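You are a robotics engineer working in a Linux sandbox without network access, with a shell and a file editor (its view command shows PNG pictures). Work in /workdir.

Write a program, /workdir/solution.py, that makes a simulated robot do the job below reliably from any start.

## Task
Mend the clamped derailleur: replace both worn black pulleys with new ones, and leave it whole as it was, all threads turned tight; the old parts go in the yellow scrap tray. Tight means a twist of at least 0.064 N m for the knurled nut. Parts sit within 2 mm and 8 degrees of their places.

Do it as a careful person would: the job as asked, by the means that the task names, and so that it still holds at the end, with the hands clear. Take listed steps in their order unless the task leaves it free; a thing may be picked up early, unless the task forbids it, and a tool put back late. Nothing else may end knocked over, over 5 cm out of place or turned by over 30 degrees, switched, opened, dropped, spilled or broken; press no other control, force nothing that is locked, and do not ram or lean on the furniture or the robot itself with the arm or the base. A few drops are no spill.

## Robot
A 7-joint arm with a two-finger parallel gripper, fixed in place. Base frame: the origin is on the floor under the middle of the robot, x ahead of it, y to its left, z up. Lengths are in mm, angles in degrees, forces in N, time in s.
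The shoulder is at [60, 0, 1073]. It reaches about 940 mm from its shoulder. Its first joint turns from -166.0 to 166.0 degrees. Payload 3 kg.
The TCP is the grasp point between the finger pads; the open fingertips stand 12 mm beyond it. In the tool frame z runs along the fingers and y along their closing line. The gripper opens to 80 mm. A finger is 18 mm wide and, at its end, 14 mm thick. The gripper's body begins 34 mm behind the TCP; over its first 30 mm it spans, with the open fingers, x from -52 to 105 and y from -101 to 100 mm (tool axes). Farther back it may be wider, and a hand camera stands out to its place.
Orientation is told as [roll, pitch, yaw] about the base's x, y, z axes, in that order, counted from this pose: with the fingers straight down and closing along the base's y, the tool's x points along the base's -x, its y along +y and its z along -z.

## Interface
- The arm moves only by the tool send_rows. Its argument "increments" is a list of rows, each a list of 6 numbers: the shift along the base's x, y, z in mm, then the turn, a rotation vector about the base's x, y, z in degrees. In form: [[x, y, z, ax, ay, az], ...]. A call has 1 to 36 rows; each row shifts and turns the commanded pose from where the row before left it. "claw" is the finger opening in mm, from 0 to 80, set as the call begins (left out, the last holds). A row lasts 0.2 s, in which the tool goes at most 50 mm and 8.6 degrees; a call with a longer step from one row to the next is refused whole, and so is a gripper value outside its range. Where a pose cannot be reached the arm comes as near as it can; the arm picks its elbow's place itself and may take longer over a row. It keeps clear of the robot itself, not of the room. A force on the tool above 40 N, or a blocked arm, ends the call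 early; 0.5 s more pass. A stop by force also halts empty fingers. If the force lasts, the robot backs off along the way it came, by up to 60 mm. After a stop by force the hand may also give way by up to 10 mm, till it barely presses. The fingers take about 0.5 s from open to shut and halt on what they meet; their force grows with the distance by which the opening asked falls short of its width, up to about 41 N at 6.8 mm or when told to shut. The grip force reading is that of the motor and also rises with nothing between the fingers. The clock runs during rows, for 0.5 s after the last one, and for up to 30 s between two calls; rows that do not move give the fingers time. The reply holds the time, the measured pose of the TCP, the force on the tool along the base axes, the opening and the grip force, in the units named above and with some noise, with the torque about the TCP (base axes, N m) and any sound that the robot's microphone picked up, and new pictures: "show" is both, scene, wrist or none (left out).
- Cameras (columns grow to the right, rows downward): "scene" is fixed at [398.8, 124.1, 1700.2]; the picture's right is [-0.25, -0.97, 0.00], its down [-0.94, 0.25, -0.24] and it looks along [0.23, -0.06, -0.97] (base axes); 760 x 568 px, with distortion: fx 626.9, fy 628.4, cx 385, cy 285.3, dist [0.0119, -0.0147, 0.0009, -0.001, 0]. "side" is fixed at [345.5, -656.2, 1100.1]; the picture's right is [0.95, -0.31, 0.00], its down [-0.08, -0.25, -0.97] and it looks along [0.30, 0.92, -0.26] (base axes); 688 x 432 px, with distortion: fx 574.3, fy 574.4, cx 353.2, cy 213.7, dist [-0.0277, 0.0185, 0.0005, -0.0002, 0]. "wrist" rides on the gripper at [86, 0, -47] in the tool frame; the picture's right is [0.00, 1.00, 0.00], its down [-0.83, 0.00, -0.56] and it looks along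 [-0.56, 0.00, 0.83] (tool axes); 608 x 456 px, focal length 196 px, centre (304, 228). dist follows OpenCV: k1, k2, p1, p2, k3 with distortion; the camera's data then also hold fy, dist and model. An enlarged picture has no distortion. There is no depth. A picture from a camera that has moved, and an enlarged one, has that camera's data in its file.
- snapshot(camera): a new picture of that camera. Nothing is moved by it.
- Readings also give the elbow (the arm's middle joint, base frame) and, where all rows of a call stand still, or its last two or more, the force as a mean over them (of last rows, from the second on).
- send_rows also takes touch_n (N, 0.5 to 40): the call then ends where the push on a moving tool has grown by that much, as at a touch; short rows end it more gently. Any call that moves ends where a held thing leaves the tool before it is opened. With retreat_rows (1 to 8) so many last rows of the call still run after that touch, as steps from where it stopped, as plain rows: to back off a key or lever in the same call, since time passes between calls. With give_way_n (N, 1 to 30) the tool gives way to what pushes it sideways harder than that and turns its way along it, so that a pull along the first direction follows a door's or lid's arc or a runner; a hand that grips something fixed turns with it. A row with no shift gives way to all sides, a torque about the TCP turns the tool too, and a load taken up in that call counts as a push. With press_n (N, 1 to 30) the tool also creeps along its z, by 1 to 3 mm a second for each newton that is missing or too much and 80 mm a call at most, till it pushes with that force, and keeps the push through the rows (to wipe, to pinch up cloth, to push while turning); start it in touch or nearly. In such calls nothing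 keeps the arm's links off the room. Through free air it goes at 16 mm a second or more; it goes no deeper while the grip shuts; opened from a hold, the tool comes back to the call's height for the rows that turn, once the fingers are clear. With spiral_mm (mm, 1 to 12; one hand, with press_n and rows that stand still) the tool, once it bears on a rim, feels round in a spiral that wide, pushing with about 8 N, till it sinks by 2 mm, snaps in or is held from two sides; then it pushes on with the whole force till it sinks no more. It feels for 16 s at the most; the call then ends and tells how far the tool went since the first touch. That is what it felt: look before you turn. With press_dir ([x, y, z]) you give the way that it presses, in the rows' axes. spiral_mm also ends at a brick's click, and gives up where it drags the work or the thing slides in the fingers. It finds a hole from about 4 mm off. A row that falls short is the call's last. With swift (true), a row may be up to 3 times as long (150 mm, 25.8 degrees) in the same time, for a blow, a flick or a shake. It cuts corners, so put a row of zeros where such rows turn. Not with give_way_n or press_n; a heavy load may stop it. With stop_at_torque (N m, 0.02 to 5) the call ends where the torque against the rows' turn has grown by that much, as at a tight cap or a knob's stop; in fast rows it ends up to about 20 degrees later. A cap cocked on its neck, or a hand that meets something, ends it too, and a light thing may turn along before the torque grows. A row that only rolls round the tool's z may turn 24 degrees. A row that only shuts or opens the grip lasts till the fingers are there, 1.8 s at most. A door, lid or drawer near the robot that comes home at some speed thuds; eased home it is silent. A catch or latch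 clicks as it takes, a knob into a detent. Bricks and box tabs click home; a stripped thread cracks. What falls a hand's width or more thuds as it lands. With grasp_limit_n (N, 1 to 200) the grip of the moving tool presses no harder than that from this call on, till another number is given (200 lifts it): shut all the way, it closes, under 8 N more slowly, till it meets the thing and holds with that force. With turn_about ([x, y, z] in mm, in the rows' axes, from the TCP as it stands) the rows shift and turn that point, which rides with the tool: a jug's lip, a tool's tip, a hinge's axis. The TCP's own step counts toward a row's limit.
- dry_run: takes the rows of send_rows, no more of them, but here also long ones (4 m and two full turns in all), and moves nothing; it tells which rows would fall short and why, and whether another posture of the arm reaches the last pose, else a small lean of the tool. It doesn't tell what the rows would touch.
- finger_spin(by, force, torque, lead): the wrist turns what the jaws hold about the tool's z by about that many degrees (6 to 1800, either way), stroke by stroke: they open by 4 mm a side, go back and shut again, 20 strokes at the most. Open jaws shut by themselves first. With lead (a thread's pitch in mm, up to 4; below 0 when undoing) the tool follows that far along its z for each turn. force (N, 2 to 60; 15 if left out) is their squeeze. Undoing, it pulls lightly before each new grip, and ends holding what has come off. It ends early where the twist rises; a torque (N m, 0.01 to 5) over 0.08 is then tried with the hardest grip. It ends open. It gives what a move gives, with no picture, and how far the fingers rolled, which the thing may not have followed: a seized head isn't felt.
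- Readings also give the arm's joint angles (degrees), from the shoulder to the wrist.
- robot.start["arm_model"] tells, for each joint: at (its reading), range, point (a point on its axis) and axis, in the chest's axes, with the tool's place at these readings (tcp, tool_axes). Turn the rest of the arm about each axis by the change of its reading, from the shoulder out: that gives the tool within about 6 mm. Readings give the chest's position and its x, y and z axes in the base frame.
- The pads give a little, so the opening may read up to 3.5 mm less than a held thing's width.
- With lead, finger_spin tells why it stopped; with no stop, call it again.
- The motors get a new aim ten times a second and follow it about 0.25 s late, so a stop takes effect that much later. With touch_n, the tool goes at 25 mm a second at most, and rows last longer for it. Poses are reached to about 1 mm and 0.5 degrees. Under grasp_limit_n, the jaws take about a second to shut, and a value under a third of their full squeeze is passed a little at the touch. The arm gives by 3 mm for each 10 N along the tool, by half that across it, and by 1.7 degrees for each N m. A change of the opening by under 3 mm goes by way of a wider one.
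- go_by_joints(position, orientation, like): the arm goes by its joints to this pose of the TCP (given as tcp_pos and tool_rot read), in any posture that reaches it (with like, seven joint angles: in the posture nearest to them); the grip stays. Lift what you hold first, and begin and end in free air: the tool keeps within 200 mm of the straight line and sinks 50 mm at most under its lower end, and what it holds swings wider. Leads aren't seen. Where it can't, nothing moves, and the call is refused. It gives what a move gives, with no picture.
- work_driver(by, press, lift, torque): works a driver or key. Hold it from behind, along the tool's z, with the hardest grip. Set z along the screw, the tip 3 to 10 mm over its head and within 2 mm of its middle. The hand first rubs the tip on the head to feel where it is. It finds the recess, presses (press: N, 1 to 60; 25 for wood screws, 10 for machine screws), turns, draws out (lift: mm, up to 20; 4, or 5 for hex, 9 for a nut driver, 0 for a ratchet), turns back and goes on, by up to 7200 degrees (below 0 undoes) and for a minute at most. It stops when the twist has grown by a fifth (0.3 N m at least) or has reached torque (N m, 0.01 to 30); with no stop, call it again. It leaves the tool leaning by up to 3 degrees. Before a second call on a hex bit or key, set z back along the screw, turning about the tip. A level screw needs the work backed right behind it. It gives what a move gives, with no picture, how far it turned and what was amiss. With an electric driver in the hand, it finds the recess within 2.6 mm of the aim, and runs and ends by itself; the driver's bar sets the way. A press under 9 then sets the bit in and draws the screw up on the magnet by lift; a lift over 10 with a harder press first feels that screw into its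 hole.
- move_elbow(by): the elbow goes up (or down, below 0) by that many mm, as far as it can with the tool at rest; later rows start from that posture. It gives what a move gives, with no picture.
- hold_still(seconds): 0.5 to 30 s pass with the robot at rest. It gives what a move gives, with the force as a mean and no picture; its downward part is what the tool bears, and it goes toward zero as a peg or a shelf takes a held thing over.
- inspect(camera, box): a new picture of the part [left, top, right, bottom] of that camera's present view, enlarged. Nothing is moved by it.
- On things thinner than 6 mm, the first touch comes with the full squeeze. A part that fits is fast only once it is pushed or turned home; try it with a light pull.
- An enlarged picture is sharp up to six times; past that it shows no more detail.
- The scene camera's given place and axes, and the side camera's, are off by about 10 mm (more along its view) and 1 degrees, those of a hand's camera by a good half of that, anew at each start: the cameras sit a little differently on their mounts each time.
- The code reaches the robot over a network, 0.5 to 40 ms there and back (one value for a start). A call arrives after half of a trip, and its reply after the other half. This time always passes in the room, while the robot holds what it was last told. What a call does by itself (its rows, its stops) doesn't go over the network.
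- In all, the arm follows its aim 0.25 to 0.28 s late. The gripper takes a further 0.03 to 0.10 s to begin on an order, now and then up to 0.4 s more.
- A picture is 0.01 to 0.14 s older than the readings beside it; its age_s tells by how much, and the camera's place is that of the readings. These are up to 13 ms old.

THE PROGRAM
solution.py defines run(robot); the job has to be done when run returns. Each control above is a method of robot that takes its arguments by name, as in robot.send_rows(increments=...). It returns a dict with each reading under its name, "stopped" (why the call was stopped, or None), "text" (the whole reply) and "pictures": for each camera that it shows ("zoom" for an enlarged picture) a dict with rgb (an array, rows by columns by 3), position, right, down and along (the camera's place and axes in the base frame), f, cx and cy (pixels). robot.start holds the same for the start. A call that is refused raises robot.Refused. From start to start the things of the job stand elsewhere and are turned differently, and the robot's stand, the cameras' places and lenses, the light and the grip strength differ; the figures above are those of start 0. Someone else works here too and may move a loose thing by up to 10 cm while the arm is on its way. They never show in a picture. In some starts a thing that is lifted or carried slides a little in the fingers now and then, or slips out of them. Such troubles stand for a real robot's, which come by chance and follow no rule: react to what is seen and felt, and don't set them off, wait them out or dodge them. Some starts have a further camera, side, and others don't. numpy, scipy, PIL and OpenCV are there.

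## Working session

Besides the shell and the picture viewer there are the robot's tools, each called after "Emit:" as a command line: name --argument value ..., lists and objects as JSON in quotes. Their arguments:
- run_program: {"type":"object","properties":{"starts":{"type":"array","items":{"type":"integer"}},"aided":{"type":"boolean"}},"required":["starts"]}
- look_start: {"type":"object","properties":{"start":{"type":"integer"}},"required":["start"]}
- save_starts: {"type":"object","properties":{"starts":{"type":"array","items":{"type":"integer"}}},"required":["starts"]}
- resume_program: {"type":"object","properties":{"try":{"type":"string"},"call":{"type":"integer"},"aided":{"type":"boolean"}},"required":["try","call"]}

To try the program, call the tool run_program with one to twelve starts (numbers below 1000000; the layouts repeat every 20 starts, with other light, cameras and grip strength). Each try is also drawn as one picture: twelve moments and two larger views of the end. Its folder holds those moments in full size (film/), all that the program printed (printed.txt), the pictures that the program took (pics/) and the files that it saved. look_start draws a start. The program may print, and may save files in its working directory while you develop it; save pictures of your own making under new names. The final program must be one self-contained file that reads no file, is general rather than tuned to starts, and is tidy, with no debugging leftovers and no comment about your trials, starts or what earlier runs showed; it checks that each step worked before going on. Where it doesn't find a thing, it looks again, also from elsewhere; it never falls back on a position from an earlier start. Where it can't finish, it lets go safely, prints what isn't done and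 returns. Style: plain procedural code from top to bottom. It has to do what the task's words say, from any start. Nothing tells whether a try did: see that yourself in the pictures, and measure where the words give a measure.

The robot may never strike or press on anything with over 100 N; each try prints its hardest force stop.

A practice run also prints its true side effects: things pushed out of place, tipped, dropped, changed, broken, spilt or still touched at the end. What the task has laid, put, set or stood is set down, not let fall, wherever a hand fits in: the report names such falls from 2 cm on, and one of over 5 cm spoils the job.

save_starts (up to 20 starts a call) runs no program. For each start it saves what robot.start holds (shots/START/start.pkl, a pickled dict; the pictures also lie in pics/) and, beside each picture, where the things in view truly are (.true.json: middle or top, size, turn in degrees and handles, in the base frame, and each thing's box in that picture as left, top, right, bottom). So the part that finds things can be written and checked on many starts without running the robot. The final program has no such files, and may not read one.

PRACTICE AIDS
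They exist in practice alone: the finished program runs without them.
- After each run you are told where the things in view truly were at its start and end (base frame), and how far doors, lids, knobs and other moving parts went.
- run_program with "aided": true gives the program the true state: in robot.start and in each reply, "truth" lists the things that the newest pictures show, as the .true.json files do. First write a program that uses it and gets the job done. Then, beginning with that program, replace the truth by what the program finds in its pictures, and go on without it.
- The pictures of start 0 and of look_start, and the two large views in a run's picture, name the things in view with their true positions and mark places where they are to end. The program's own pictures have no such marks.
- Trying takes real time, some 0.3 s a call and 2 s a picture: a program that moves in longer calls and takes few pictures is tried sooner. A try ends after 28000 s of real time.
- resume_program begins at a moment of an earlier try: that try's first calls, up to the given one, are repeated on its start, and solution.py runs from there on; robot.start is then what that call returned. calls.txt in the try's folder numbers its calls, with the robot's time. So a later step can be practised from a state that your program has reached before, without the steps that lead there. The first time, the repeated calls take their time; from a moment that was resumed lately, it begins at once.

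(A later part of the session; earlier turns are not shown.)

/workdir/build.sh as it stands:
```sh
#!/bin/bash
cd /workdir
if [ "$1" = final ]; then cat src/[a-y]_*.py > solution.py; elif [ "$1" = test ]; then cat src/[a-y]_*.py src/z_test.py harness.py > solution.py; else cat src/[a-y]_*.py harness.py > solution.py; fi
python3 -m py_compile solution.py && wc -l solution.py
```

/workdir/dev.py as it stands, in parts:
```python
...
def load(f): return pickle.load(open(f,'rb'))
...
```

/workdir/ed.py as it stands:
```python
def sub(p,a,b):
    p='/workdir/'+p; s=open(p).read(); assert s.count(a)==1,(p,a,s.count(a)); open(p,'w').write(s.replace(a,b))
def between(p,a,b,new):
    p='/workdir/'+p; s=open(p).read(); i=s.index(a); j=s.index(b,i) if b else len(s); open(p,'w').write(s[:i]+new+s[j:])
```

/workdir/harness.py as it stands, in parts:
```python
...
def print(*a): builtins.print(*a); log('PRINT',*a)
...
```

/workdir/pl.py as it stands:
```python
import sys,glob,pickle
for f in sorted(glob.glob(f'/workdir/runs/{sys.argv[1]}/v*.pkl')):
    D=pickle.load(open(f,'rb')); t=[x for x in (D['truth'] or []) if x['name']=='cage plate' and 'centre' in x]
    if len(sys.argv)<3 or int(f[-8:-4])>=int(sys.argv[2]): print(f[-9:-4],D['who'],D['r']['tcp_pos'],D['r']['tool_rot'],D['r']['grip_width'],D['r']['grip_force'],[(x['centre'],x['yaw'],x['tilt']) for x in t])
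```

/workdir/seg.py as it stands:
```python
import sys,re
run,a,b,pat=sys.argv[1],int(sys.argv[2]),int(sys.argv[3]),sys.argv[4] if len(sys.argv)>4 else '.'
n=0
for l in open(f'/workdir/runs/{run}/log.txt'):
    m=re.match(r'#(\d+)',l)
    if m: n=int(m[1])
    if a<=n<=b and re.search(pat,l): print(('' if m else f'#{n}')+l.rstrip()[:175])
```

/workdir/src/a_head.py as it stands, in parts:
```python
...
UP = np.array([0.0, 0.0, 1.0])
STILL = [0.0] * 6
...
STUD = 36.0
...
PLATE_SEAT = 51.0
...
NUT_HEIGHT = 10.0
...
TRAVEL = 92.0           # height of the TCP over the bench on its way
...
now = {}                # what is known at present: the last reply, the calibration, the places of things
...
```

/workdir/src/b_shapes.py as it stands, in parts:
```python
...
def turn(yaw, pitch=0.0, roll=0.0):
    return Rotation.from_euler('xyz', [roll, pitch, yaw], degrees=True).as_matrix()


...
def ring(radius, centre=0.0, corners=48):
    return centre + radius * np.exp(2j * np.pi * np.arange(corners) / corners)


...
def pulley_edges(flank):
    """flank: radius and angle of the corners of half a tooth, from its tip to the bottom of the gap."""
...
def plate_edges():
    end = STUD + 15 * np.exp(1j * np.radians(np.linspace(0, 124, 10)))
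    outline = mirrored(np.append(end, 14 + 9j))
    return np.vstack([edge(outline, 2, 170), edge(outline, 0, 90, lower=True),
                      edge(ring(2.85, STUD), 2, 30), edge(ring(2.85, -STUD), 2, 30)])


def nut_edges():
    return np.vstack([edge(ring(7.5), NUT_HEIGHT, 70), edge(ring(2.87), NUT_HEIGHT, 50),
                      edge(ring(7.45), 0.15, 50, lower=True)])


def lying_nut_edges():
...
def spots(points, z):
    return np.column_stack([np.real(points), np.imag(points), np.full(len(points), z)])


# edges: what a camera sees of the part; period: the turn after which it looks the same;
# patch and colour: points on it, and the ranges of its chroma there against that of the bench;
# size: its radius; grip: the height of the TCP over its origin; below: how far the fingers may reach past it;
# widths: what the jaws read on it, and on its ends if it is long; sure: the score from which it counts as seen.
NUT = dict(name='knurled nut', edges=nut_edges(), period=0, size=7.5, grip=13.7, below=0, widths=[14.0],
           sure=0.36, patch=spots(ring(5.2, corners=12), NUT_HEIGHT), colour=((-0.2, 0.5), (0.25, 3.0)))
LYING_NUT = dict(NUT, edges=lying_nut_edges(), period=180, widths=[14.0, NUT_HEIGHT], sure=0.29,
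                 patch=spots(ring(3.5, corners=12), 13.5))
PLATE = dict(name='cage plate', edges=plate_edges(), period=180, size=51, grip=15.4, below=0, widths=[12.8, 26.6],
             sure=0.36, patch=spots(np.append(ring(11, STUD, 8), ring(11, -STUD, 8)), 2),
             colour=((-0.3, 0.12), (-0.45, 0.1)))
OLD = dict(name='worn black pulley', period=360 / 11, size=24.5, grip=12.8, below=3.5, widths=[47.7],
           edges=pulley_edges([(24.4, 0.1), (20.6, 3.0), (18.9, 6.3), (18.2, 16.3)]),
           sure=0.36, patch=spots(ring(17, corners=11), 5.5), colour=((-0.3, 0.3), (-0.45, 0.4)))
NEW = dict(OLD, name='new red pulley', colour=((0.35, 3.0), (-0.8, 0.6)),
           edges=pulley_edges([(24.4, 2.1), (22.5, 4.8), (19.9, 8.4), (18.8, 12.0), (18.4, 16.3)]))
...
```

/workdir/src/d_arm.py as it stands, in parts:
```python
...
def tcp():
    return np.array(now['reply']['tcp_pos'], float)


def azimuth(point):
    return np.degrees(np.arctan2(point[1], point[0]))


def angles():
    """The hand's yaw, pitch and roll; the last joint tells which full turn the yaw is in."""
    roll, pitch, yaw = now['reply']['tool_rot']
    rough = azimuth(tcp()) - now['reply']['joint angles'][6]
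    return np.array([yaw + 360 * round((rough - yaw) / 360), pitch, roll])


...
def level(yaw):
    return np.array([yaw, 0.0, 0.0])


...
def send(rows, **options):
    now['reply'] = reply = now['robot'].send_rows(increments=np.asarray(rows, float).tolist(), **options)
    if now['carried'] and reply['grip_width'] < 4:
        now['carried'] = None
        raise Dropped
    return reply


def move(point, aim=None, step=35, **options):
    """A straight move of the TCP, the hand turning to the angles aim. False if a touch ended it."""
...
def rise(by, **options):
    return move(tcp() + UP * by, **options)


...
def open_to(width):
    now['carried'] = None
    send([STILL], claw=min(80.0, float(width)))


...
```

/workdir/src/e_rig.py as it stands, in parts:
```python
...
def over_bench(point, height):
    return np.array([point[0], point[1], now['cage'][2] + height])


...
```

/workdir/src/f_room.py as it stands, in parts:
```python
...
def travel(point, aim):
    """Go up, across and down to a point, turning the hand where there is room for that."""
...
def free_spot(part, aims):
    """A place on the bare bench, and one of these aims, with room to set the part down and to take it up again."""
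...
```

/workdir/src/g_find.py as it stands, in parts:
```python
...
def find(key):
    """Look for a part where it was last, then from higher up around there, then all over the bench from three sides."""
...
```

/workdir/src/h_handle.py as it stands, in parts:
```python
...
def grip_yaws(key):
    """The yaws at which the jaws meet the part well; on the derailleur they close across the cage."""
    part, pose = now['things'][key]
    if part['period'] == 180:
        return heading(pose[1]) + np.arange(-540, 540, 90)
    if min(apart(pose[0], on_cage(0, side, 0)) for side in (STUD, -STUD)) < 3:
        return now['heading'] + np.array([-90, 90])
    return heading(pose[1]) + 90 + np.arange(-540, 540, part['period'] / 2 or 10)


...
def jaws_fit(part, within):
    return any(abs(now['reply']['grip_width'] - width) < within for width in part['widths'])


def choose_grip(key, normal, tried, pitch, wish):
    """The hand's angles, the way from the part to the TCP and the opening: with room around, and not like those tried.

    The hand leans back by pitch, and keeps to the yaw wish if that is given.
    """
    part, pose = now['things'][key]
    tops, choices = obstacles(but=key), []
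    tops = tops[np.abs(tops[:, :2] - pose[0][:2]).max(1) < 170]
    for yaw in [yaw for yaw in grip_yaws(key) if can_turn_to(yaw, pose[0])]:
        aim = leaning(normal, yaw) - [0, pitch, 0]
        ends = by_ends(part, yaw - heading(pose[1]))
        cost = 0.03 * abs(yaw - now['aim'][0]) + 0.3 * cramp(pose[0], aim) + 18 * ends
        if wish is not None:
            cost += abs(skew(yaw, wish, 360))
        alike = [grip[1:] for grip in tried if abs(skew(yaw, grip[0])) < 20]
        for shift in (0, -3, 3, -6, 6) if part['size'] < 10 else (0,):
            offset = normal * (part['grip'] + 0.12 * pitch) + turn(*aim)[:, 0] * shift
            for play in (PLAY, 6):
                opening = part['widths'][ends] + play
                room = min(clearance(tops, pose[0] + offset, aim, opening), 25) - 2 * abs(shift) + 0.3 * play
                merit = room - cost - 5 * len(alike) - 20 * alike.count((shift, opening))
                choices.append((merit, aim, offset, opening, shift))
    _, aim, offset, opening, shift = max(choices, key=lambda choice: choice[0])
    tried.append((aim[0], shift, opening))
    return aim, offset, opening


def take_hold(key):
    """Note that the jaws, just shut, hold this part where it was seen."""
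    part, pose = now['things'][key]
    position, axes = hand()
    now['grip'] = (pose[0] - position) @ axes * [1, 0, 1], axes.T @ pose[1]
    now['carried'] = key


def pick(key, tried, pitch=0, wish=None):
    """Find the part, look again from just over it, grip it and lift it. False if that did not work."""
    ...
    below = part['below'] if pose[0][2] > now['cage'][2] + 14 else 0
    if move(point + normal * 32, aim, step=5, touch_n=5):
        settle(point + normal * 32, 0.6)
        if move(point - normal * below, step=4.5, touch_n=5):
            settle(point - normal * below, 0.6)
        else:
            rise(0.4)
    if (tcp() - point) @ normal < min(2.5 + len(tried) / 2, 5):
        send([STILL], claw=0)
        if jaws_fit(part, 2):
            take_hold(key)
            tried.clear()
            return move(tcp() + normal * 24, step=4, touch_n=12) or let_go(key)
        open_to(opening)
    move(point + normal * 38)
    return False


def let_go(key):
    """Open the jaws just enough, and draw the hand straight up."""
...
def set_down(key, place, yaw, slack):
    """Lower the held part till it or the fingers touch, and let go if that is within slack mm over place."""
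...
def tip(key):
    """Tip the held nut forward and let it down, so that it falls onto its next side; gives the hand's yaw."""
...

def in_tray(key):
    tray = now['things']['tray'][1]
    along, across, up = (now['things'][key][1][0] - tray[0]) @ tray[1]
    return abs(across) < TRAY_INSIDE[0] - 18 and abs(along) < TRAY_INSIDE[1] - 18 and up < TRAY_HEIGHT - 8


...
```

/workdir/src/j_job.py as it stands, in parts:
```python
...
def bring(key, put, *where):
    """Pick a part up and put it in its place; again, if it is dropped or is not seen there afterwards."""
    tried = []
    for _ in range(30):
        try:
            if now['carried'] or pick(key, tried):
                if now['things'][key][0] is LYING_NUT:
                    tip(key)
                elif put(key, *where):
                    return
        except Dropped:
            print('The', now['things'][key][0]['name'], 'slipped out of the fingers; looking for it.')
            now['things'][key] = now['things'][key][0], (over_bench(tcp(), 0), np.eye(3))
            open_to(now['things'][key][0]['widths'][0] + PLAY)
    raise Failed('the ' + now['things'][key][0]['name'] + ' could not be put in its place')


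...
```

View /workdir/pics/s31.png

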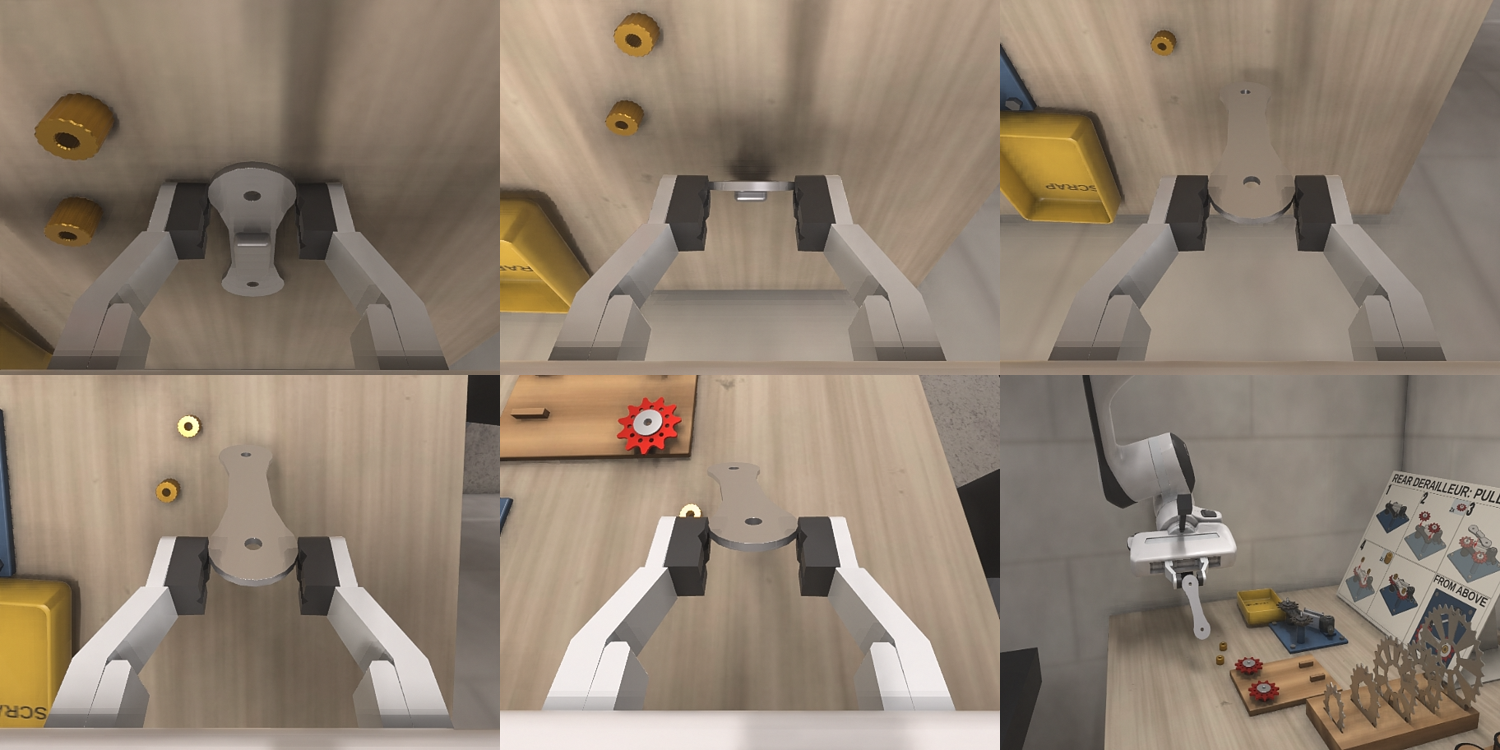

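```bash
cd /workdir && python3 seg.py 029_start0 8 14 . | cut -c1-150; cat > e1.py <<'E'
from ed import *
between('src/b_shapes.py','# edges: what a camera','OLD = dict',
'''# edges: what a camera sees of the part; period: the turn after which it looks the same;
# patch and colour: points on it, and the ranges of its chroma there against that of the bench;
# size: its radius; sure: the score from which it counts as seen;
# grip: the height of the TCP over its origin; below: how far the fingers may reach past it;
# shifts: where along it the jaws may take it; widths: what they read on it, and on its ends if it is long.
NUT = dict(name='knurled nut', edges=nut_edges(), period=0, size=7.5, sure=0.36,
           patch=spots(ring(5.2, corners=12), NUT_HEIGHT), colour=((-0.2, 0.5), (0.25, 3.0)),
           grip=13.7, below=0, shifts=(0, -3, 3, -6, 6), widths=[14.0])
LYING_NUT = dict(NUT, edges=lying_nut_edges(), period=180, sure=0.29, patch=spots(ring(3.5, corners=12), 13.5),
                 widths=[14.0, NUT_HEIGHT])
PLATE = dict(name='cage plate', edges=plate_edges(), period=180, size=51, sure=0.36,
             patch=spots(np.append(ring(11, STUD, 8), ring(11, -STUD, 8)), 2), colour=((-0.3, 0.12), (-0.45, 0.1)),
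             grip=15.4, below=0, shifts=(0,), widths=[12.8, 26.6])
UPTURNED_PLATE = dict(PLATE, grip=8.5, shifts=(-STUD,), widths=[29.5])
''')
between('src/b_shapes.py','OLD = dict','NEW = dict',
'''OLD = dict(name='worn black pulley', period=360 / 11, size=24.5, sure=0.36,
           edges=pulley_edges([(24.4, 0.1), (20.6, 3.0), (18.9, 6.3), (18.2, 16.3)]),
           patch=spots(ring(17, corners=11), 5.5), colour=((-0.3, 0.3), (-0.45, 0.4)),
           grip=12.8, below=3.5, shifts=(0,), widths=[47.7])
''')
sub('src/h_handle.py',"np.arange(-540, 540, 90)","np.arange(-540, 540, 180 / len(part['widths']))")
sub('src/h_handle.py',"for shift in (0, -3, 3, -6, 6) if part['size'] < 10 else (0,):","for shift in part['shifts']:")
sub('src/h_handle.py','''        send([STILL], claw=0)
        if jaws_fit(part, 2):
            take_hold(key)
            tried.clear()
            return move(tcp() + normal * 24, step=4, touch_n=12) or let_go(key)
        open_to(opening)
    move(point + normal * 38)
''','''        send([STILL], claw=0, grasp_limit_n=3 if part is UPTURNED_PLATE else 200)
        if jaws_fit(part, 2):
            take_hold(key)
            tried.clear()
            return move(tcp() + normal * 24, step=4, touch_n=12) or let_go(key)
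        if part is PLATE and now['reply']['grip_width'] < 4:    # the block is not on top
            now['things'][key] = UPTURNED_PLATE, pose
        open_to(opening)
    if part is UPTURNED_PLATE:
        now['things'][key] = PLATE, pose
    move(point + normal * 38)
''')
sub('src/h_handle.py','''def in_tray(key):''','''def lay_over(key):
    """Lift the plate, lightly held by one end, till it hangs; swing it on, and lay it down on its other face."""
    place, aim = free_spot(PLATE, [np.array([now['heading'] + yaw, 35, 0]) for yaw in (-90, 90)])
    axes = turn(aim[0])
    travel(place + axes @ [-60, 0, 170], level(aim[0]))
    for angle in np.radians(np.arange(0, 91, 15)):
        move(place + axes @ [100 * np.sin(angle) - 60, 0, 88 * np.cos(angle) + 16], aim, step=10, touch_n=8)
    let_go(key)
    now['things'][key] = PLATE, (place, axes)
    move(place + UP * TRAVEL)
    move(place + UP * TRAVEL, level(aim[0]))


def in_tray(key):''')
sub('src/j_job.py','''                    tip(key)
''','''                    tip(key)
                elif now['things'][key][0] is UPTURNED_PLATE:
                    lay_over(key)
''')
E
python3 e1.py; cat > src/z_test.py <<'E'
import pickle
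def run(robot):
    now.clear(); now.update(pickle.load(open('/workdir/runs/028_start0/state.pkl','rb')))
    now.update(robot=robot, reply=robot.start, carried=None); now['aim']=angles()
    for k in range(2):
        find('plate')
        now['things']['plate']=UPTURNED_PLATE,now['things']['plate'][1]
        UPTURNED_PLATE['grip']=12.5
        assert pick('plate',[])
        lay_over('plate')
        UPTURNED_PLATE['grip']=8.5
        bring('plate',park)
    bring('plate', mount, 0, PLATE_SEAT)
E
./build.sh test
```

```text
#8 settle/move 337.5 453.9 84.0 784.7 r 0.0 0.1 89.7 F -0.3 0.8 1.3 Mz 0.04 w 41.8 g 0.1 j2 18/-54 | -0.14 0.41 -0.11
#9 settle/move 338.3 453.8 82.8 784.7 r 0.0 0.1 89.1 F -0.3 0.9 -0.5 Mz -0.02 w 41.8 g 0.0 j2 18/-53 | -0.06 -0.87 0.05
#10 move 341.6 454.1 83.5 752.3 r 0.1 0.1 89.6 F -0.3 -0.5 0.9 Mz -0.01 w 41.8 g 0.0 j2 24/-56 stopped in row 13: touch | 0.03 0.11 -36.44
#11  343.5 453.6 83.6 752.3 r 0.0 0.1 89.6 F 0.21 0.1 0.01 Mz 0.04 w 29.7 g 3.8 j2 24/-55 | 0.0 0.0 0.0
#12  344.6 453.6 83.6 752.3 r 0.0 0.1 89.6 F 0.03 -0.23 0.11 Mz 0.0 w 29.7 g 3.8 j2 24/-55 | 0.0 0.0 0.0
#13 look 345.4 453.6 83.6 752.3 r 0.0 0.1 89.6 F 0.23 0.07 -0.05 Mz 0.0 w 29.7 g 3.8 j2 24/-55 | 0.0 0.0 0.0
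#14 look PIC
1299 solution.py
```

Emit:
resume_program --try "028_start0" --call 215 --aided true

```text
start 0: the program crashed; ended at 354 s after 18 calls; force stops 0; side effects: none; picture: runs/030_start0/film.png
truly, at the start (base frame, mm): cage plate middle [668.0, 95.0, 795.0], turned -90.0 degrees; new red pulley middle [536.0, -18.0, 762.0], turned -89.0 degrees; new red pulley middle [537.0, -94.0, 762.0], turned -89.0 degrees; knurled nut middle [668.0, 131.0, 798.0], turned -90.0 degrees; knurled nut middle [668.0, 59.0, 798.0], turned -90.0 degrees; worn black pulley middle [668.0, 131.0, 787.0], turned -90.0 degrees; worn black pulley middle [668.0, 59.0, 787.0], turned -90.0 degrees; yellow scrap tray top [639.0, 225.0, 747.0], turned -5.0 degrees; yellow scrap tray middle [639.0, 226.0, 756.0], turned -5.0 degrees
truly, at the end (base frame, mm): cage plate middle [455.0, 107.0, 744.0], turned -91.0 degrees; new red pulley middle [536.0, -18.0, 762.0], turned -89.0 degrees; new red pulley middle [537.0, -94.0, 762.0], turned -89.0 degrees; knurled nut middle [516.0, 93.0, 745.0], turned -124.0 degrees; knurled nut middle [499.0, 47.0, 745.0], turned -123.0 degrees; worn black pulley middle [668.0, 131.0, 787.0], turned -90.0 degrees; worn black pulley middle [668.0, 59.0, 787.0], turned -90.0 degrees; yellow scrap tray top [639.0, 225.0, 747.0], turned -5.0 degrees; peg board middle [586.0, -55.0, 751.0], turned -89.0 degrees; yellow scrap tray middle [639.0, 226.0, 756.0], turned -5.0 degrees; shiny fourteen-tooth sprocket middle [608.0, -190.0, 777.0], turned -90.0 degrees; shiny eighteen-tooth sprocket middle [656.0, -190.0, 785.0], turned -90.0 degrees; shiny twenty-five-tooth sprocket middle [705.0, -190.0, 799.0], turned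 -90.0 degrees; slotted block middle [703.0, -190.0, 751.0], turned -90.0 degrees; shiny twenty-two-tooth sprocket middle [753.0, -190.0, 793.0], turned -90.0 degrees; sprocket spacer middle [607.0, -312.0, 767.0], turned -90.0 degrees
Traceback (most recent call last):
  File "solution.py", line 1298, in run
    try: _run(_Spy(robot))
         ~~~~^^^^^^^^^^^^^
  File "solution.py", line 1238, in run
    lay_over('plate')
    ~~~~~~~~^^^^^^^^^
  File "solution.py", line 949, in lay_over
    travel(place + axes @ [-60, 0, 170], level(aim[0]))
    ~~~~~~^^^^^^^^^^^^^^^^^^^^^^^^^^^^^^^^^^^^^^^^^^^^^
  File "solution.py", line 651, in travel
    if not move(*leg, step=25 if now['carried'] else 35):
           ~~~~^^^^^^^^^^^^^^^^^^^^^^^^^^^^^^^^^^^^^^^^^
  File "solution.py", line 379, in move
    return not any(send(rows[first:first + 36], **options)['stopped'] for first in range(0, count, 36))
               ~~~^^^^^^^^^^^^^^^^^^^^^^^^^^^^^^^^^^^^^^^^^^^^^^^^^^^^^^^^^^^^^^^^^^^^^^^^^^^^^^^^^^^^^
  File "solution.py", line 379, in <genexpr>
    return not any(send(rows[first:first + 36], **options)['stopped'] for first in range(0, count, 36))
                   ~~~~^^^^^^^^^^^^^^^^^^^^^^^^^^^^^^^^^^^
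  File "solution.py", line 367, in send
    raise Dropped
<run_path>.Dropped
```

```bash
cd /workdir && python3 seg.py 030_start0 7 30 . | cut -c1-170
```

```text
#7 pick/open_to 336.4 454.5 118.5 841.0 r 0.1 0.4 89.6 F -0.07 -0.14 -0.04 Mz 0.0 w 43.5 g 0.0 j2 7/-28 | 0.0 0.0 0.0
#8 pick/travel/move 337.5 453.7 83.3 830.9 r -0.1 -0.1 89.7 F 0.5 -0.4 -0.7 Mz 0.0 w 43.5 g 0.1 j2 8/-28 | -0.85 -35.81 -8.68
#9 pick/travel/move 338.4 453.1 83.5 790.7 r 0.1 0.1 89.2 F 0.2 -1.0 0.5 Mz 0.03 w 43.5 g 0.1 j2 16/-48 | -0.05 -0.61 -40.79
#10 pick/look 339.2 453.2 83.4 791.0 r 0.1 0.0 89.1 F -0.14 0.22 -0.34 Mz -0.02 w 43.5 g 0.1 j2 16/-48 | 0.0 0.0 0.0
#11 pick/look PIC
#11    fit cage plate 2 [454.11, 118.13, 740.83] yaw 89.5 slant 0.19 score 0.75 TRUE [454.0, 118.0, 744.0] yaw -90.0 tilt 0
#11    fit cage plate 1 [454.28, 118.19, 740.8] yaw 89.38 slant 0.18 score 0.76 TRUE [454.0, 118.0, 744.0] yaw -90.0 tilt 0
#12 pick/move 340.7 453.3 82.5 785.3 r 0.1 0.0 89.6 F -1.7 -0.1 0.1 Mz -0.01 w 43.5 g 0.1 j2 18/-53 | 0.57 -1.27 -5.67
#13 pick/move 342.8 455.8 82.3 754.8 r 0.1 0.0 89.6 F 0.4 -0.4 0.9 Mz 0.02 w 43.5 g 0.0 j2 24/-56 | 0.47 -0.37 -31.97
#14 pick/settle/move 343.6 453.8 81.8 753.7 r 0.0 0.0 89.6 F 0.5 -0.2 0.2 Mz -0.02 w 43.5 g 0.1 j2 24/-53 | -1.62 -0.13 -1.18
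#15 pick 345.8 453.8 81.9 753.5 r 0.1 0.0 89.6 F -0.01 -0.02 -0.1 Mz 0.02 w 29.2 g 4.7 j2 24/-53 | 0.0 0.0 0.0
#16 pick/move 347.8 453.2 81.3 776.4 r 0.1 0.0 89.7 F -0.2 0.9 0.7 Mz 0.0 w 29.2 g 4.3 j2 19/-52 | 0.0 0.0 24.0
#16    free_spot [453.97, 119.33, 740.32] [89.91, 35.0, 0.0]
#17 travel/rise/move 352.1 453.9 81.9 814.6 r -0.3 -0.1 89.7 F -0.5 0.2 1.1 Mz -0.02 w 27.4 g 0.0 j2 12/-45 stopped in row 4: the held thing left the tool | 0.0 0.0 133.9
#18 lay_over/travel/move 353.7 453.6 58.6 909.0 r 0.3 0.1 89.7 F -0.2 0.6 0.3 Mz -0.04 w 0.0 g 31.6 j2 -10/35 | -0.02 -22.57 95.72
#18cpu 6.02
```

```bash
cd /workdir && sed -i "s/=12.5/=11.3/" src/z_test.py && ./build.sh test
```

```text
1299 solution.py
```

Emit:
resume_program --try "028_start0" --call 215 --aided true

```text
start 0: the program crashed; ended at 356 s after 21 calls; force stops 0; side effects: none; picture: runs/031_start0/film.png
truly, at the start (base frame, mm): cage plate middle [668.0, 95.0, 795.0], turned -90.0 degrees; new red pulley middle [536.0, -18.0, 762.0], turned -89.0 degrees; new red pulley middle [537.0, -94.0, 762.0], turned -89.0 degrees; knurled nut middle [668.0, 131.0, 798.0], turned -90.0 degrees; knurled nut middle [668.0, 59.0, 798.0], turned -90.0 degrees; worn black pulley middle [668.0, 131.0, 787.0], turned -90.0 degrees; worn black pulley middle [668.0, 59.0, 787.0], turned -90.0 degrees; yellow scrap tray top [639.0, 225.0, 747.0], turned -5.0 degrees; yellow scrap tray middle [639.0, 226.0, 756.0], turned -5.0 degrees
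truly, at the end (base frame, mm): cage plate middle [463.0, 103.0, 744.0], turned -99.0 degrees; new red pulley middle [536.0, -18.0, 762.0], turned -89.0 degrees; new red pulley middle [537.0, -94.0, 762.0], turned -89.0 degrees; knurled nut middle [516.0, 93.0, 745.0], turned -124.0 degrees; knurled nut middle [499.0, 47.0, 745.0], turned -123.0 degrees; worn black pulley middle [668.0, 131.0, 787.0], turned -90.0 degrees; worn black pulley middle [668.0, 59.0, 787.0], turned -90.0 degrees; yellow scrap tray top [639.0, 225.0, 747.0], turned -5.0 degrees; peg board middle [586.0, -55.0, 751.0], turned -89.0 degrees; yellow scrap tray middle [639.0, 226.0, 756.0], turned -5.0 degrees; shiny fourteen-tooth sprocket middle [608.0, -190.0, 777.0], turned -90.0 degrees; shiny eighteen-tooth sprocket middle [656.0, -190.0, 785.0], turned -90.0 degrees; shiny twenty-five-tooth sprocket middle [705.0, -190.0, 799.0], turned -90.0 degrees; slotted block middle [703.0, -190.0, 751.0], turned -90.0 degrees; shiny twenty-two-tooth sprocket middle [753.0, -190.0, 793.0], turned -90.0 degrees; sprocket spacer middle [607.0, -312.0, 767.0], turned -90.0 degrees
Traceback (most recent call last):
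  File "solution.py", line 1298, in run
    try: _run(_Spy(robot))
         ~~~~^^^^^^^^^^^^^
  File "solution.py", line 1238, in run
    lay_over('plate')
    ~~~~~~~~^^^^^^^^^
  File "solution.py", line 949, in lay_over
    travel(place + axes @ [-60, 0, 170], level(aim[0]))
    ~~~~~~^^^^^^^^^^^^^^^^^^^^^^^^^^^^^^^^^^^^^^^^^^^^^
  File "solution.py", line 651, in travel
    if not move(*leg, step=25 if now['carried'] else 35):
           ~~~~^^^^^^^^^^^^^^^^^^^^^^^^^^^^^^^^^^^^^^^^^
  File "solution.py", line 379, in move
    return not any(send(rows[first:first + 36], **options)['stopped'] for first in range(0, count, 36))
               ~~~^^^^^^^^^^^^^^^^^^^^^^^^^^^^^^^^^^^^^^^^^^^^^^^^^^^^^^^^^^^^^^^^^^^^^^^^^^^^^^^^^^^^^
  File "solution.py", line 379, in <genexpr>
    return not any(send(rows[first:first + 36], **options)['stopped'] for first in range(0, count, 36))
                   ~~~~^^^^^^^^^^^^^^^^^^^^^^^^^^^^^^^^^^^
  File "solution.py", line 367, in send
    raise Dropped
<run_path>.Dropped
```

```bash
cd /workdir && python3 seg.py 031_start0 12 30 . | cut -c1-170
```

```text
#12 pick/move 340.6 453.2 82.3 784.7 r 0.2 0.0 89.7 F -1.5 -0.1 0.1 Mz -0.01 w 43.8 g 0.1 j2 18/-54 | 1.12 -1.18 -5.06
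#13 pick/settle/move 341.4 454.5 82.1 783.5 r -0.3 0.1 89.7 F -0.1 0.0 0.4 Mz -0.01 w 43.8 g 0.0 j2 18/-51 | 0.42 0.02 -0.69
#14 pick/settle/move 342.1 453.4 82.3 784.8 r 0.2 0.0 89.2 F 0.4 0.9 0.6 Mz 0.01 w 43.8 g 0.1 j2 18/-53 | -0.62 0.18 0.27
#15 pick/settle/move 342.8 454.2 82.3 783.5 r 0.2 0.0 89.7 F 0.1 -0.8 -0.2 Mz -0.01 w 43.8 g 0.1 j2 18/-53 | 0.26 0.02 -0.77
#16 pick/move 345.3 452.5 81.8 752.4 r -0.3 -0.3 89.6 F 0.3 0.3 0.2 Mz -0.02 w 43.8 g 0.0 j2 24/-57 stopped in row 8: touch | -0.48 0.02 -31.66
#17 pick/rise/move 346.1 453.2 80.7 752.5 r -0.2 0.2 89.6 F 0.0 0.9 0.1 Mz 0.0 w 43.8 g 0.0 j2 24/-53 | 0.0 0.0 0.4
#18 pick 347.8 453.1 80.7 752.5 r -0.2 0.2 89.3 F -0.03 0.19 0.06 Mz -0.01 w 29.6 g 3.9 j2 24/-53 | 0.0 0.0 0.0
#19 pick/move 349.7 453.8 81.3 777.6 r 0.2 0.1 89.3 F -0.7 0.0 -0.8 Mz 0.0 w 29.6 g 3.4 j2 19/-52 | 0.0 0.0 24.0
#19    free_spot [453.97, 119.33, 740.32] [89.91, 35.0, 0.0]
#20 travel/rise/move 354.4 452.0 82.1 835.6 r -0.1 0.0 89.9 F -0.7 0.7 0.1 Mz 0.0 w 18.7 g 0.2 j2 7/-23 stopped in row 6: the held thing left the tool | 0.0 0.0 132.72
#21 lay_over/travel/move 355.9 455.1 58.6 909.8 r 0.3 -0.2 89.7 F -0.3 -1.4 1.0 Mz -0.05 w 0.0 g 30.9 j2 -10/34 | 1.88 -22.77 74.72
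#21cpu 5.93
```

```bash
cd /workdir && cat > e1.py <<'E'
from ed import *
sub('src/h_handle.py','''    axes = turn(aim[0])
    travel(''','''    axes = turn(aim[0])
    rise(90, step=5)
    travel(''')
sub('src/b_shapes.py','grip=8.5','grip=7.5')
sub('src/z_test.py','=8.5','=7.5')
E
python3 e1.py; ./build.sh test
```

```text
1300 solution.py
```

Emit:
resume_program --try "028_start0" --call 215 --aided true

```text
start 0: the program crashed; ended at 357 s after 19 calls; force stops 0; side effects: none; picture: runs/032_start0/film.png
truly, at the start (base frame, mm): cage plate middle [668.0, 95.0, 795.0], turned -90.0 degrees; new red pulley middle [536.0, -18.0, 762.0], turned -89.0 degrees; new red pulley middle [537.0, -94.0, 762.0], turned -89.0 degrees; knurled nut middle [668.0, 131.0, 798.0], turned -90.0 degrees; knurled nut middle [668.0, 59.0, 798.0], turned -90.0 degrees; worn black pulley middle [668.0, 131.0, 787.0], turned -90.0 degrees; worn black pulley middle [668.0, 59.0, 787.0], turned -90.0 degrees; yellow scrap tray top [639.0, 225.0, 747.0], turned -5.0 degrees; yellow scrap tray middle [639.0, 226.0, 756.0], turned -5.0 degrees
truly, at the end (base frame, mm): cage plate middle [466.0, 46.0, 744.0], turned -60.0 degrees; new red pulley middle [536.0, -18.0, 762.0], turned -89.0 degrees; new red pulley middle [537.0, -94.0, 762.0], turned -89.0 degrees; knurled nut middle [516.0, 93.0, 745.0], turned -124.0 degrees; knurled nut middle [499.0, 47.0, 745.0], turned -123.0 degrees; worn black pulley middle [668.0, 131.0, 787.0], turned -90.0 degrees; worn black pulley middle [668.0, 59.0, 787.0], turned -90.0 degrees; yellow scrap tray top [639.0, 225.0, 747.0], turned -5.0 degrees; peg board middle [586.0, -55.0, 751.0], turned -89.0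 degrees; yellow scrap tray middle [639.0, 226.0, 756.0], turned -5.0 degrees; shiny fourteen-tooth sprocket middle [608.0, -190.0, 777.0], turned -90.0 degrees; shiny eighteen-tooth sprocket middle [656.0, -190.0, 785.0], turned -90.0 degrees; shiny twenty-five-tooth sprocket middle [705.0, -190.0, 799.0], turned -90.0 degrees; slotted block middle [703.0, -190.0, 751.0], turned -90.0 degrees; shiny twenty-two-tooth sprocket middle [753.0, -190.0, 793.0], turned -90.0 degrees; sprocket spacer middle [607.0, -312.0, 767.0], turned -90.0 degrees
Traceback (most recent call last):
  File "solution.py", line 1299, in run
    try: _run(_Spy(robot))
         ~~~~^^^^^^^^^^^^^
  File "solution.py", line 1239, in run
    lay_over('plate')
    ~~~~~~~~^^^^^^^^^
  File "solution.py", line 950, in lay_over
    travel(place + axes @ [-60, 0, 170], level(aim[0]))
    ~~~~~~^^^^^^^^^^^^^^^^^^^^^^^^^^^^^^^^^^^^^^^^^^^^^
  File "solution.py", line 636, in travel
    rise(height - tcp()[2], step=15)
    ~~~~^^^^^^^^^^^^^^^^^^^^^^^^^^^^
  File "solution.py", line 383, in rise
    return move(tcp() + UP * by, **options)
  File "solution.py", line 379, in move
    return not any(send(rows[first:first + 36], **options)['stopped'] for first in range(0, count, 36))
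               ~~~^^^^^^^^^^^^^^^^^^^^^^^^^^^^^^^^^^^^^^^^^^^^^^^^^^^^^^^^^^^^^^^^^^^^^^^^^^^^^^^^^^^^^
  File "solution.py", line 379, in <genexpr>
    return not any(send(rows[first:first + 36], **options)['stopped'] for first in range(0, count, 36))
                   ~~~~^^^^^^^^^^^^^^^^^^^^^^^^^^^^^^^^^^^
  File "solution.py", line 367, in send
    raise Dropped
<run_path>.Dropped
```

```bash
cd /workdir && cat > src/z_test.py <<'E'
import pickle
def run(robot):
    now.clear(); now.update(pickle.load(open('/workdir/runs/028_start0/state.pkl','rb')))
    now.update(robot=robot, reply=robot.start, carried=None); now['aim']=angles()
    a,b=now['things']['left nut'][1][0],now['things']['right nut'][1][0]
    for k in range(3):
        assert pick('plate',[])
        set_down('plate',over_bench((a+b)/2,10),azimuth(a-b),5)
        find('plate')
        now['things']['plate']=UPTURNED_PLATE,now['things']['plate'][1]
        try:
            assert pick('plate',[])
            lay_over('plate')
        except Dropped:
            print('dropped'); open_to(30); now['things']['plate']=PLATE,now['things']['plate'][1]
        bring('plate',park)
    bring('plate', mount, 0, PLATE_SEAT)
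E
./build.sh test
```

```text
1304 solution.py
```

Emit:
resume_program --try "028_start0" --call 215 --aided true

```text
start 0: the program crashed; ended at 332 s after 3 calls; force stops 0; side effects: none; picture: runs/033_start0/film.png
truly, at the start (base frame, mm): cage plate middle [668.0, 95.0, 795.0], turned -90.0 degrees; new red pulley middle [536.0, -18.0, 762.0], turned -89.0 degrees; new red pulley middle [537.0, -94.0, 762.0], turned -89.0 degrees; knurled nut middle [668.0, 131.0, 798.0], turned -90.0 degrees; knurled nut middle [668.0, 59.0, 798.0], turned -90.0 degrees; worn black pulley middle [668.0, 131.0, 787.0], turned -90.0 degrees; worn black pulley middle [668.0, 59.0, 787.0], turned -90.0 degrees; yellow scrap tray top [639.0, 225.0, 747.0], turned -5.0 degrees; yellow scrap tray middle [639.0, 226.0, 756.0], turned -5.0 degrees
truly, at the end (base frame, mm): cage plate middle [454.0, 118.0, 744.0], turned -90.0 degrees; new red pulley middle [536.0, -18.0, 762.0], turned -89.0 degrees; new red pulley middle [537.0, -94.0, 762.0], turned -89.0 degrees; knurled nut middle [516.0, 93.0, 745.0], turned -124.0 degrees; knurled nut middle [499.0, 47.0, 745.0], turned -123.0 degrees; worn black pulley middle [668.0, 131.0, 787.0], turned -90.0 degrees; worn black pulley middle [668.0, 59.0, 787.0], turned -90.0 degrees; yellow scrap tray top [639.0, 225.0, 747.0], turned -5.0 degrees; yellow scrap tray middle [639.0, 226.0, 756.0], turned -5.0 degrees; peg board middle [586.0, -55.0, 751.0], turned -89.0 degrees; shiny fourteen-tooth sprocket middle [608.0, -190.0, 777.0], turned -90.0 degrees; shiny eighteen-tooth sprocket middle [656.0, -190.0, 785.0], turned -90.0 degrees; shiny twenty-five-tooth sprocket middle [705.0, -190.0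, 799.0], turned -90.0 degrees; slotted block middle [703.0, -190.0, 751.0], turned -90.0 degrees; shiny twenty-two-tooth sprocket middle [753.0, -190.0, 793.0], turned -90.0 degrees
Traceback (most recent call last):
  File "solution.py", line 1303, in run
    try: _run(_Spy(robot))
         ~~~~^^^^^^^^^^^^^
  File "solution.py", line 1236, in run
    assert pick('plate',[])
           ~~~~^^^^^^^^^^^^
  File "solution.py", line 813, in pick
    aim, offset, opening = choose_grip(key, normal, tried, 12 if part is LYING_NUT else pitch, wish)
                           ~~~~~~~~~~~^^^^^^^^^^^^^^^^^^^^^^^^^^^^^^^^^^^^^^^^^^^^^^^^^^^^^^^^^^^^^^
  File "solution.py", line 1282, in wrapped
    r=f(*a,**k); log('   ',name,*show(r,*a,**k)); return r
  File "solution.py", line 788, in choose_grip
    for shift in part['shifts']:
                 ~~~~^^^^^^^^^^
KeyError: 'shifts'
```

```bash
cd /workdir && sed -i "s/^    a,b=now/    now['things']={k:([s for s in (NUT,PLATE,OLD,NEW,TRAY) if s['name']==p['name']][0],q) for k,(p,q) in now['things'].items()}\n    a,b=now/" src/z_test.py && ./build.sh test
```

```text
1305 solution.py
```

Emit:
resume_program --try "028_start0" --call 215 --aided true

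```text
start 0: the program ran to its end; ended at 755 s after 330 calls; force stops 0; side effects: none; picture: runs/034_start0/film.png
truly, at the start (base frame, mm): cage plate middle [668.0, 95.0, 795.0], turned -90.0 degrees; new red pulley middle [536.0, -18.0, 762.0], turned -89.0 degrees; new red pulley middle [537.0, -94.0, 762.0], turned -89.0 degrees; knurled nut middle [668.0, 131.0, 798.0], turned -90.0 degrees; knurled nut middle [668.0, 59.0, 798.0], turned -90.0 degrees; worn black pulley middle [668.0, 131.0, 787.0], turned -90.0 degrees; worn black pulley middle [668.0, 59.0, 787.0], turned -90.0 degrees; yellow scrap tray top [639.0, 225.0, 747.0], turned -5.0 degrees; yellow scrap tray middle [639.0, 226.0, 756.0], turned -5.0 degrees
truly, at the end (base frame, mm): cage plate middle [668.0, 95.0, 795.0], turned -90.0 degrees; new red pulley middle [536.0, -18.0, 762.0], turned -89.0 degrees; new red pulley middle [537.0, -94.0, 762.0], turned -89.0 degrees; knurled nut middle [516.0, 93.0, 745.0], turned -124.0 degrees; knurled nut middle [499.0, 47.0, 745.0], turned -123.0 degrees; worn black pulley middle [668.0, 131.0, 787.0], turned -90.0 degrees; worn black pulley middle [668.0, 59.0, 787.0], turned -90.0 degrees; yellow scrap tray top [639.0, 225.0, 747.0], turned -5.0 degrees; yellow scrap tray middle [639.0, 226.0, 756.0], turned -5.0 degrees; peg board middle [586.0, -55.0, 751.0], turned -89.0 degrees; leaflet middle [946.0, 48.0, 873.0], turned -91.0 degrees; shiny twenty-five-tooth sprocket middle [705.0, -190.0, 799.0], turned -90.0 degrees; shiny twenty-two-tooth sprocket middle [753.0, -190.0, 793.0], turned -90.0 degrees; shiny eighteen-tooth sprocket middle [656.0, -190.0, 785.0], turned -90.0 degrees; shiny thirty-two-tooth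 sprocket middle [801.0, -190.0, 813.0], turned -90.0 degrees; slotted block middle [703.0, -190.0, 751.0], turned -90.0 degrees
```

```bash
cd /workdir && python3 pl.py 034_start0 | cut -c1-150 | grep -v measure_grip; grep -c lay_over runs/034_start0/log.txt;  grep  lay_over runs/034_start0/log.txt | sed -n 14,28p | cut -c1-150; grep PRINT runs/034_start0/log.txt
```

```text
v0003 find/look_closely/look [454.8, 120.1, 842.0] [-0.1, -0.1, 89.6] 19.8 0.1 [([454.0, 118.0, 744.0], -90.0, 0)]
v0008 pick/look [454.9, 117.8, 792.2] [0.0, -0.1, 89.5] 26.8 0.1 [([454.0, 118.0, 744.0], -90.0, 0)]
v0031 find/look_closely/look [508.4, 70.1, 852.1] [-0.2, -0.1, 70.2] 19.8 0.1 [([508.0, 70.0, 754.0], -110.0, 0)]
v0034 find/look_closely/look [507.5, 70.4, 851.9] [0.3, -0.1, 70.2] 19.8 0.0 [([508.0, 70.0, 754.0], -110.0, 0)]
v0039 pick/look [495.9, 35.7, 796.0] [0.0, 0.0, 69.8] 43.4 0.0 [([508.0, 70.0, 754.0], -110.0, 0)]
v0062 find/look_closely/look [454.5, 119.9, 842.2] [0.0, 0.0, 89.9] 36.6 0.1 [([456.0, 192.0, 744.0], -91.0, 0)]
v0066 pick/find/look [454.2, 119.6, 929.7] [0.0, 0.0, 89.9] 36.6 0.1 [([456.0, 192.0, 744.0], -91.0, 0)]
v0069 find/look_closely/look [457.3, 193.8, 839.4] [0.1, 0.2, 89.8] 36.6 0.0 [([456.0, 192.0, 744.0], -91.0, 0)]
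v0074 bring/pick/look [454.3, 192.4, 792.0] [-0.1, -0.3, 88.3] 26.9 0.0 [([456.0, 192.0, 744.0], -91.0, 0)]
v0095 find/look_closely/look [453.2, 120.5, 842.7] [-0.3, 0.1, 90.1] 19.7 0.1 [([453.0, 119.0, 744.0], -90.0, 0)]
v0098 find/look_closely/look [453.3, 120.3, 841.8] [0.2, 0.0, 89.6] 19.7 0.0 [([453.0, 119.0, 744.0], -90.0, 0)]
v0103 pick/look [452.5, 120.1, 792.1] [0.2, 0.1, 89.7] 26.8 0.1 [([453.0, 119.0, 744.0], -90.0, 0)]
v0124 find/look_closely/look [509.1, 70.7, 852.3] [-0.1, 0.0, 70.2] 19.4 0.0 [([509.0, 70.0, 754.0], -110.0, 0)]
v0127 find/look_closely/look [509.1, 70.7, 852.3] [-0.1, 0.0, 70.2] 19.4 0.0 [([509.0, 70.0, 754.0], -110.0, 0)]
v0132 pick/look [497.7, 36.4, 795.5] [-0.3, 0.0, 69.8] 43.9 0.0 [([509.0, 70.0, 754.0], -110.0, 0)]
v0154 find/look_closely/look [454.6, 119.0, 843.1] [-0.4, -0.2, 89.5] 37.0 0.1 [([455.0, 191.0, 744.0], -89.0, 0)]
v0158 pick/find/look [453.8, 119.8, 929.6] [0.2, 0.2, 90.0] 37.0 0.0 [([455.0, 191.0, 744.0], -89.0, 0)]
v0161 find/look_closely/look [458.1, 193.4, 839.0] [0.2, 0.2, 90.0] 37.0 0.0 [([455.0, 191.0, 744.0], -89.0, 0)]
v0166 bring/pick/look [454.1, 192.6, 793.2] [0.0, -0.3, 90.5] 26.7 0.0 [([455.0, 191.0, 744.0], -89.0, 0)]
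v0194 find/look_closely/look [453.8, 119.7, 842.4] [0.0, 0.1, 89.9] 19.9 0.1 [([454.0, 119.0, 744.0], -90.0, 0)]
v0197 find/look_closely/look [452.9, 118.9, 841.4] [0.3, -0.5, 89.9] 19.9 0.0 [([454.0, 119.0, 744.0], -90.0, 0)]
v0202 pick/look [452.4, 119.2, 793.9] [0.0, 0.1, 89.4] 26.7 0.1 [([454.0, 119.0, 744.0], -90.0, 0)]
v0222 find/look_closely/look [507.7, 71.2, 852.1] [0.0, -0.4, 70.2] 19.7 0.1 [([507.0, 70.0, 754.0], -110.0, 0)]
v0225 find/look_closely/look [507.4, 70.2, 852.2] [0.0, 0.1, 70.2] 19.7 0.0 [([507.0, 70.0, 754.0], -110.0, 0)]
v0230 pick/look [495.4, 38.1, 796.6] [0.0, 0.1, 69.7] 43.7 0.0 [([507.0, 70.0, 754.0], -110.0, 0)]
v0257 find/look_closely/look [453.9, 119.0, 842.4] [-0.3, 0.1, 89.5] 37.2 0.1 [([455.0, 187.0, 744.0], -93.0, 0)]
v0261 pick/find/look [454.0, 119.7, 929.9] [0.1, -0.1, 90.0] 37.2 0.1 [([455.0, 187.0, 744.0], -93.0, 0)]
v0264 find/look_closely/look [455.1, 192.1, 839.4] [0.1, -0.1, 90.0] 37.2 0.0 [([455.0, 187.0, 744.0], -93.0, 0)]
v0269 bring/pick/look [455.1, 188.0, 793.0] [0.1, 0.4, 87.1] 26.9 0.0 [([455.0, 187.0, 744.0], -93.0, 0)]
v0296 find/look_closely/look [453.8, 118.4, 842.1] [0.1, 0.0, 90.3] 19.6 0.1 [([453.0, 118.0, 744.0], -90.0, 0)]
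v0299 find/look_closely/look [452.2, 118.8, 842.5] [0.1, 0.0, 89.8] 19.6 0.0 [([453.0, 118.0, 744.0], -90.0, 0)]
v0304 bring/pick/look [451.8, 119.0, 793.4] [-0.3, 0.1, 89.8] 26.8 0.0 [([453.0, 118.0, 744.0], -90.0, 0)]
v0327 find/look_closely/look [667.6, 95.2, 892.8] [-0.3, -0.2, 90.0] 19.7 0.0 [([668.0, 95.0, 795.0], -90.0, 0)]
v0330 mount/sits/look [712.0, 96.6, 851.9] [-0.3, 0.1, -0.1] 19.7 0.0 [([668.0, 95.0, 795.0], -90.0, 0)]
36
#139 lay_over/travel/move 508.8 452.6 57.9 911.0 r -0.2 0.2 89.9 F -1.6 0.5 -0.4 Mz 0.0 w 29.8 g 4.6 j2 -13/62 | -42.42 21.93 0.02
#140 lay_over/move 512.0 455.8 59.3 844.9 r 0.1 34.7 89.7 F -0.7 -0.2 -0.3 Mz 0.01 w 29.8 g 4.5 j2 -26/153 | 1.28 1.43 -66.68
#141 lay_over/move 513.5 453.8 85.6 841.4 r 0.2 35.1 90.1 F 0.1 -0.7 -0.6 Mz -0.01 w 29.8 g 4.9 j2 -26/156 | -1.88 25.92 -3.58
#142 lay_over/move 515.1 454.3 109.3 832.4 r -0.4 35.2 89.8 F 0.5 -0.5 -0.4 Mz 0.04 w 29.8 g 4.7 j2 -28/159 | 0.16 23.73 -8.87
#143 lay_over/move 516.6 453.2 129.6 817.4 r 0.2 35.0 90.1 F -0.5 -0.6 -1.1 Mz 0.02 w 29.8 g 4.4 j2 -31/166 | -0.31 20.74 -13.86
#144 lay_over/move 518.1 453.6 145.4 800.8 r 0.2 35.1 90.1 F -0.2 -0.2 0.5 Mz -0.04 w 29.8 g 4.8 j2 -34/174 | 0.82 16.34 -17.08
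#145 lay_over/move 519.6 454.0 156.0 779.7 r 0.0 34.7 89.6 F 0.6 0.0 -0.6 Mz 0.0 w 29.8 g 4.7 j2 -36/172 | 0.43 10.53 -21.7
#146 lay_over/move 521.1 454.8 159.2 756.2 r 0.1 34.8 90.0 F -0.3 0.5 -0.3 Mz 0.01 w 29.8 g 4.8 j2 -40/182 | 0.04 3.33 -23.38
#147 lay_over/let_go/open_to 522.4 454.9 159.3 756.2 r -0.3 35.3 89.8 F -0.04 0.22 -0.28 Mz 0.0 w 37.0 g 0.0 j2 -40/185 | 0.0 0.0 0.0
#149 lay_over/move 524.7 453.6 119.7 831.9 r -0.3 34.9 89.8 F -0.4 -0.3 -0.9 Mz 0.01 w 37.0 g 0.0 j2 -28/159 | -0.33 -39.27 46.82
#150 lay_over/move 526.3 455.5 119.9 833.8 r 0.2 0.0 90.1 F -0.1 -0.9 0.1 Mz 0.01 w 37.0 g 0.0 j2 -10/43 | 0.37 -0.37 0.42
#240 lay_over/rise/move 636.7 494.4 37.3 871.4 r 0.0 0.1 70.2 F 0.1 0.0 -0.3 Mz -0.02 w 30.0 g 4.7 j2 -18/100 | 0.0 0.0 90.0
#242 lay_over/travel/move 639.1 452.8 59.0 910.9 r 0.0 0.0 90.0 F -0.1 0.5 -0.1 Mz 0.0 w 30.0 g 5.0 j2 -21/109 | -40.82 21.63 0.62
#243 lay_over/move 642.5 454.9 56.7 843.6 r -0.1 34.9 89.4 F 0.8 0.1 0.6 Mz 0.02 w 30.0 g 4.8 j2 -44/239 | 1.08 0.33 -66.58
#244 lay_over/move 644.2 454.8 85.7 841.7 r -0.2 34.9 89.9 F 0.4 -0.2 0.0 Mz -0.02 w 30.0 g 4.7 j2 -45/244 | -0.98 28.52 -2.28
```

```bash
cd /workdir && cat > e1.py <<'E'
from ed import *
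sub('src/h_handle.py','''    for angle in np.radians(np.arange(0, 91, 15)):
        move(place + axes @ [100 * np.sin(angle) - 60, 0, 88 * np.cos(angle) + 16], aim, step=10, touch_n=8)
''','''    move(tcp(), aim + [0, 20, 0], touch_n=10)
    for angle in np.radians(np.arange(0, 91, 15)):
        move(place + axes @ [100 * np.sin(angle) - 60, 0, 88 * np.cos(angle) + 16],
             aim + [0, 20 * np.cos(angle), 0], touch_n=8)
''')
sub('src/h_handle.py','grasp_limit_n=3 if','grasp_limit_n=2 if')
E
python3 e1.py; ./build.sh test
```

```text
1307 solution.py
```

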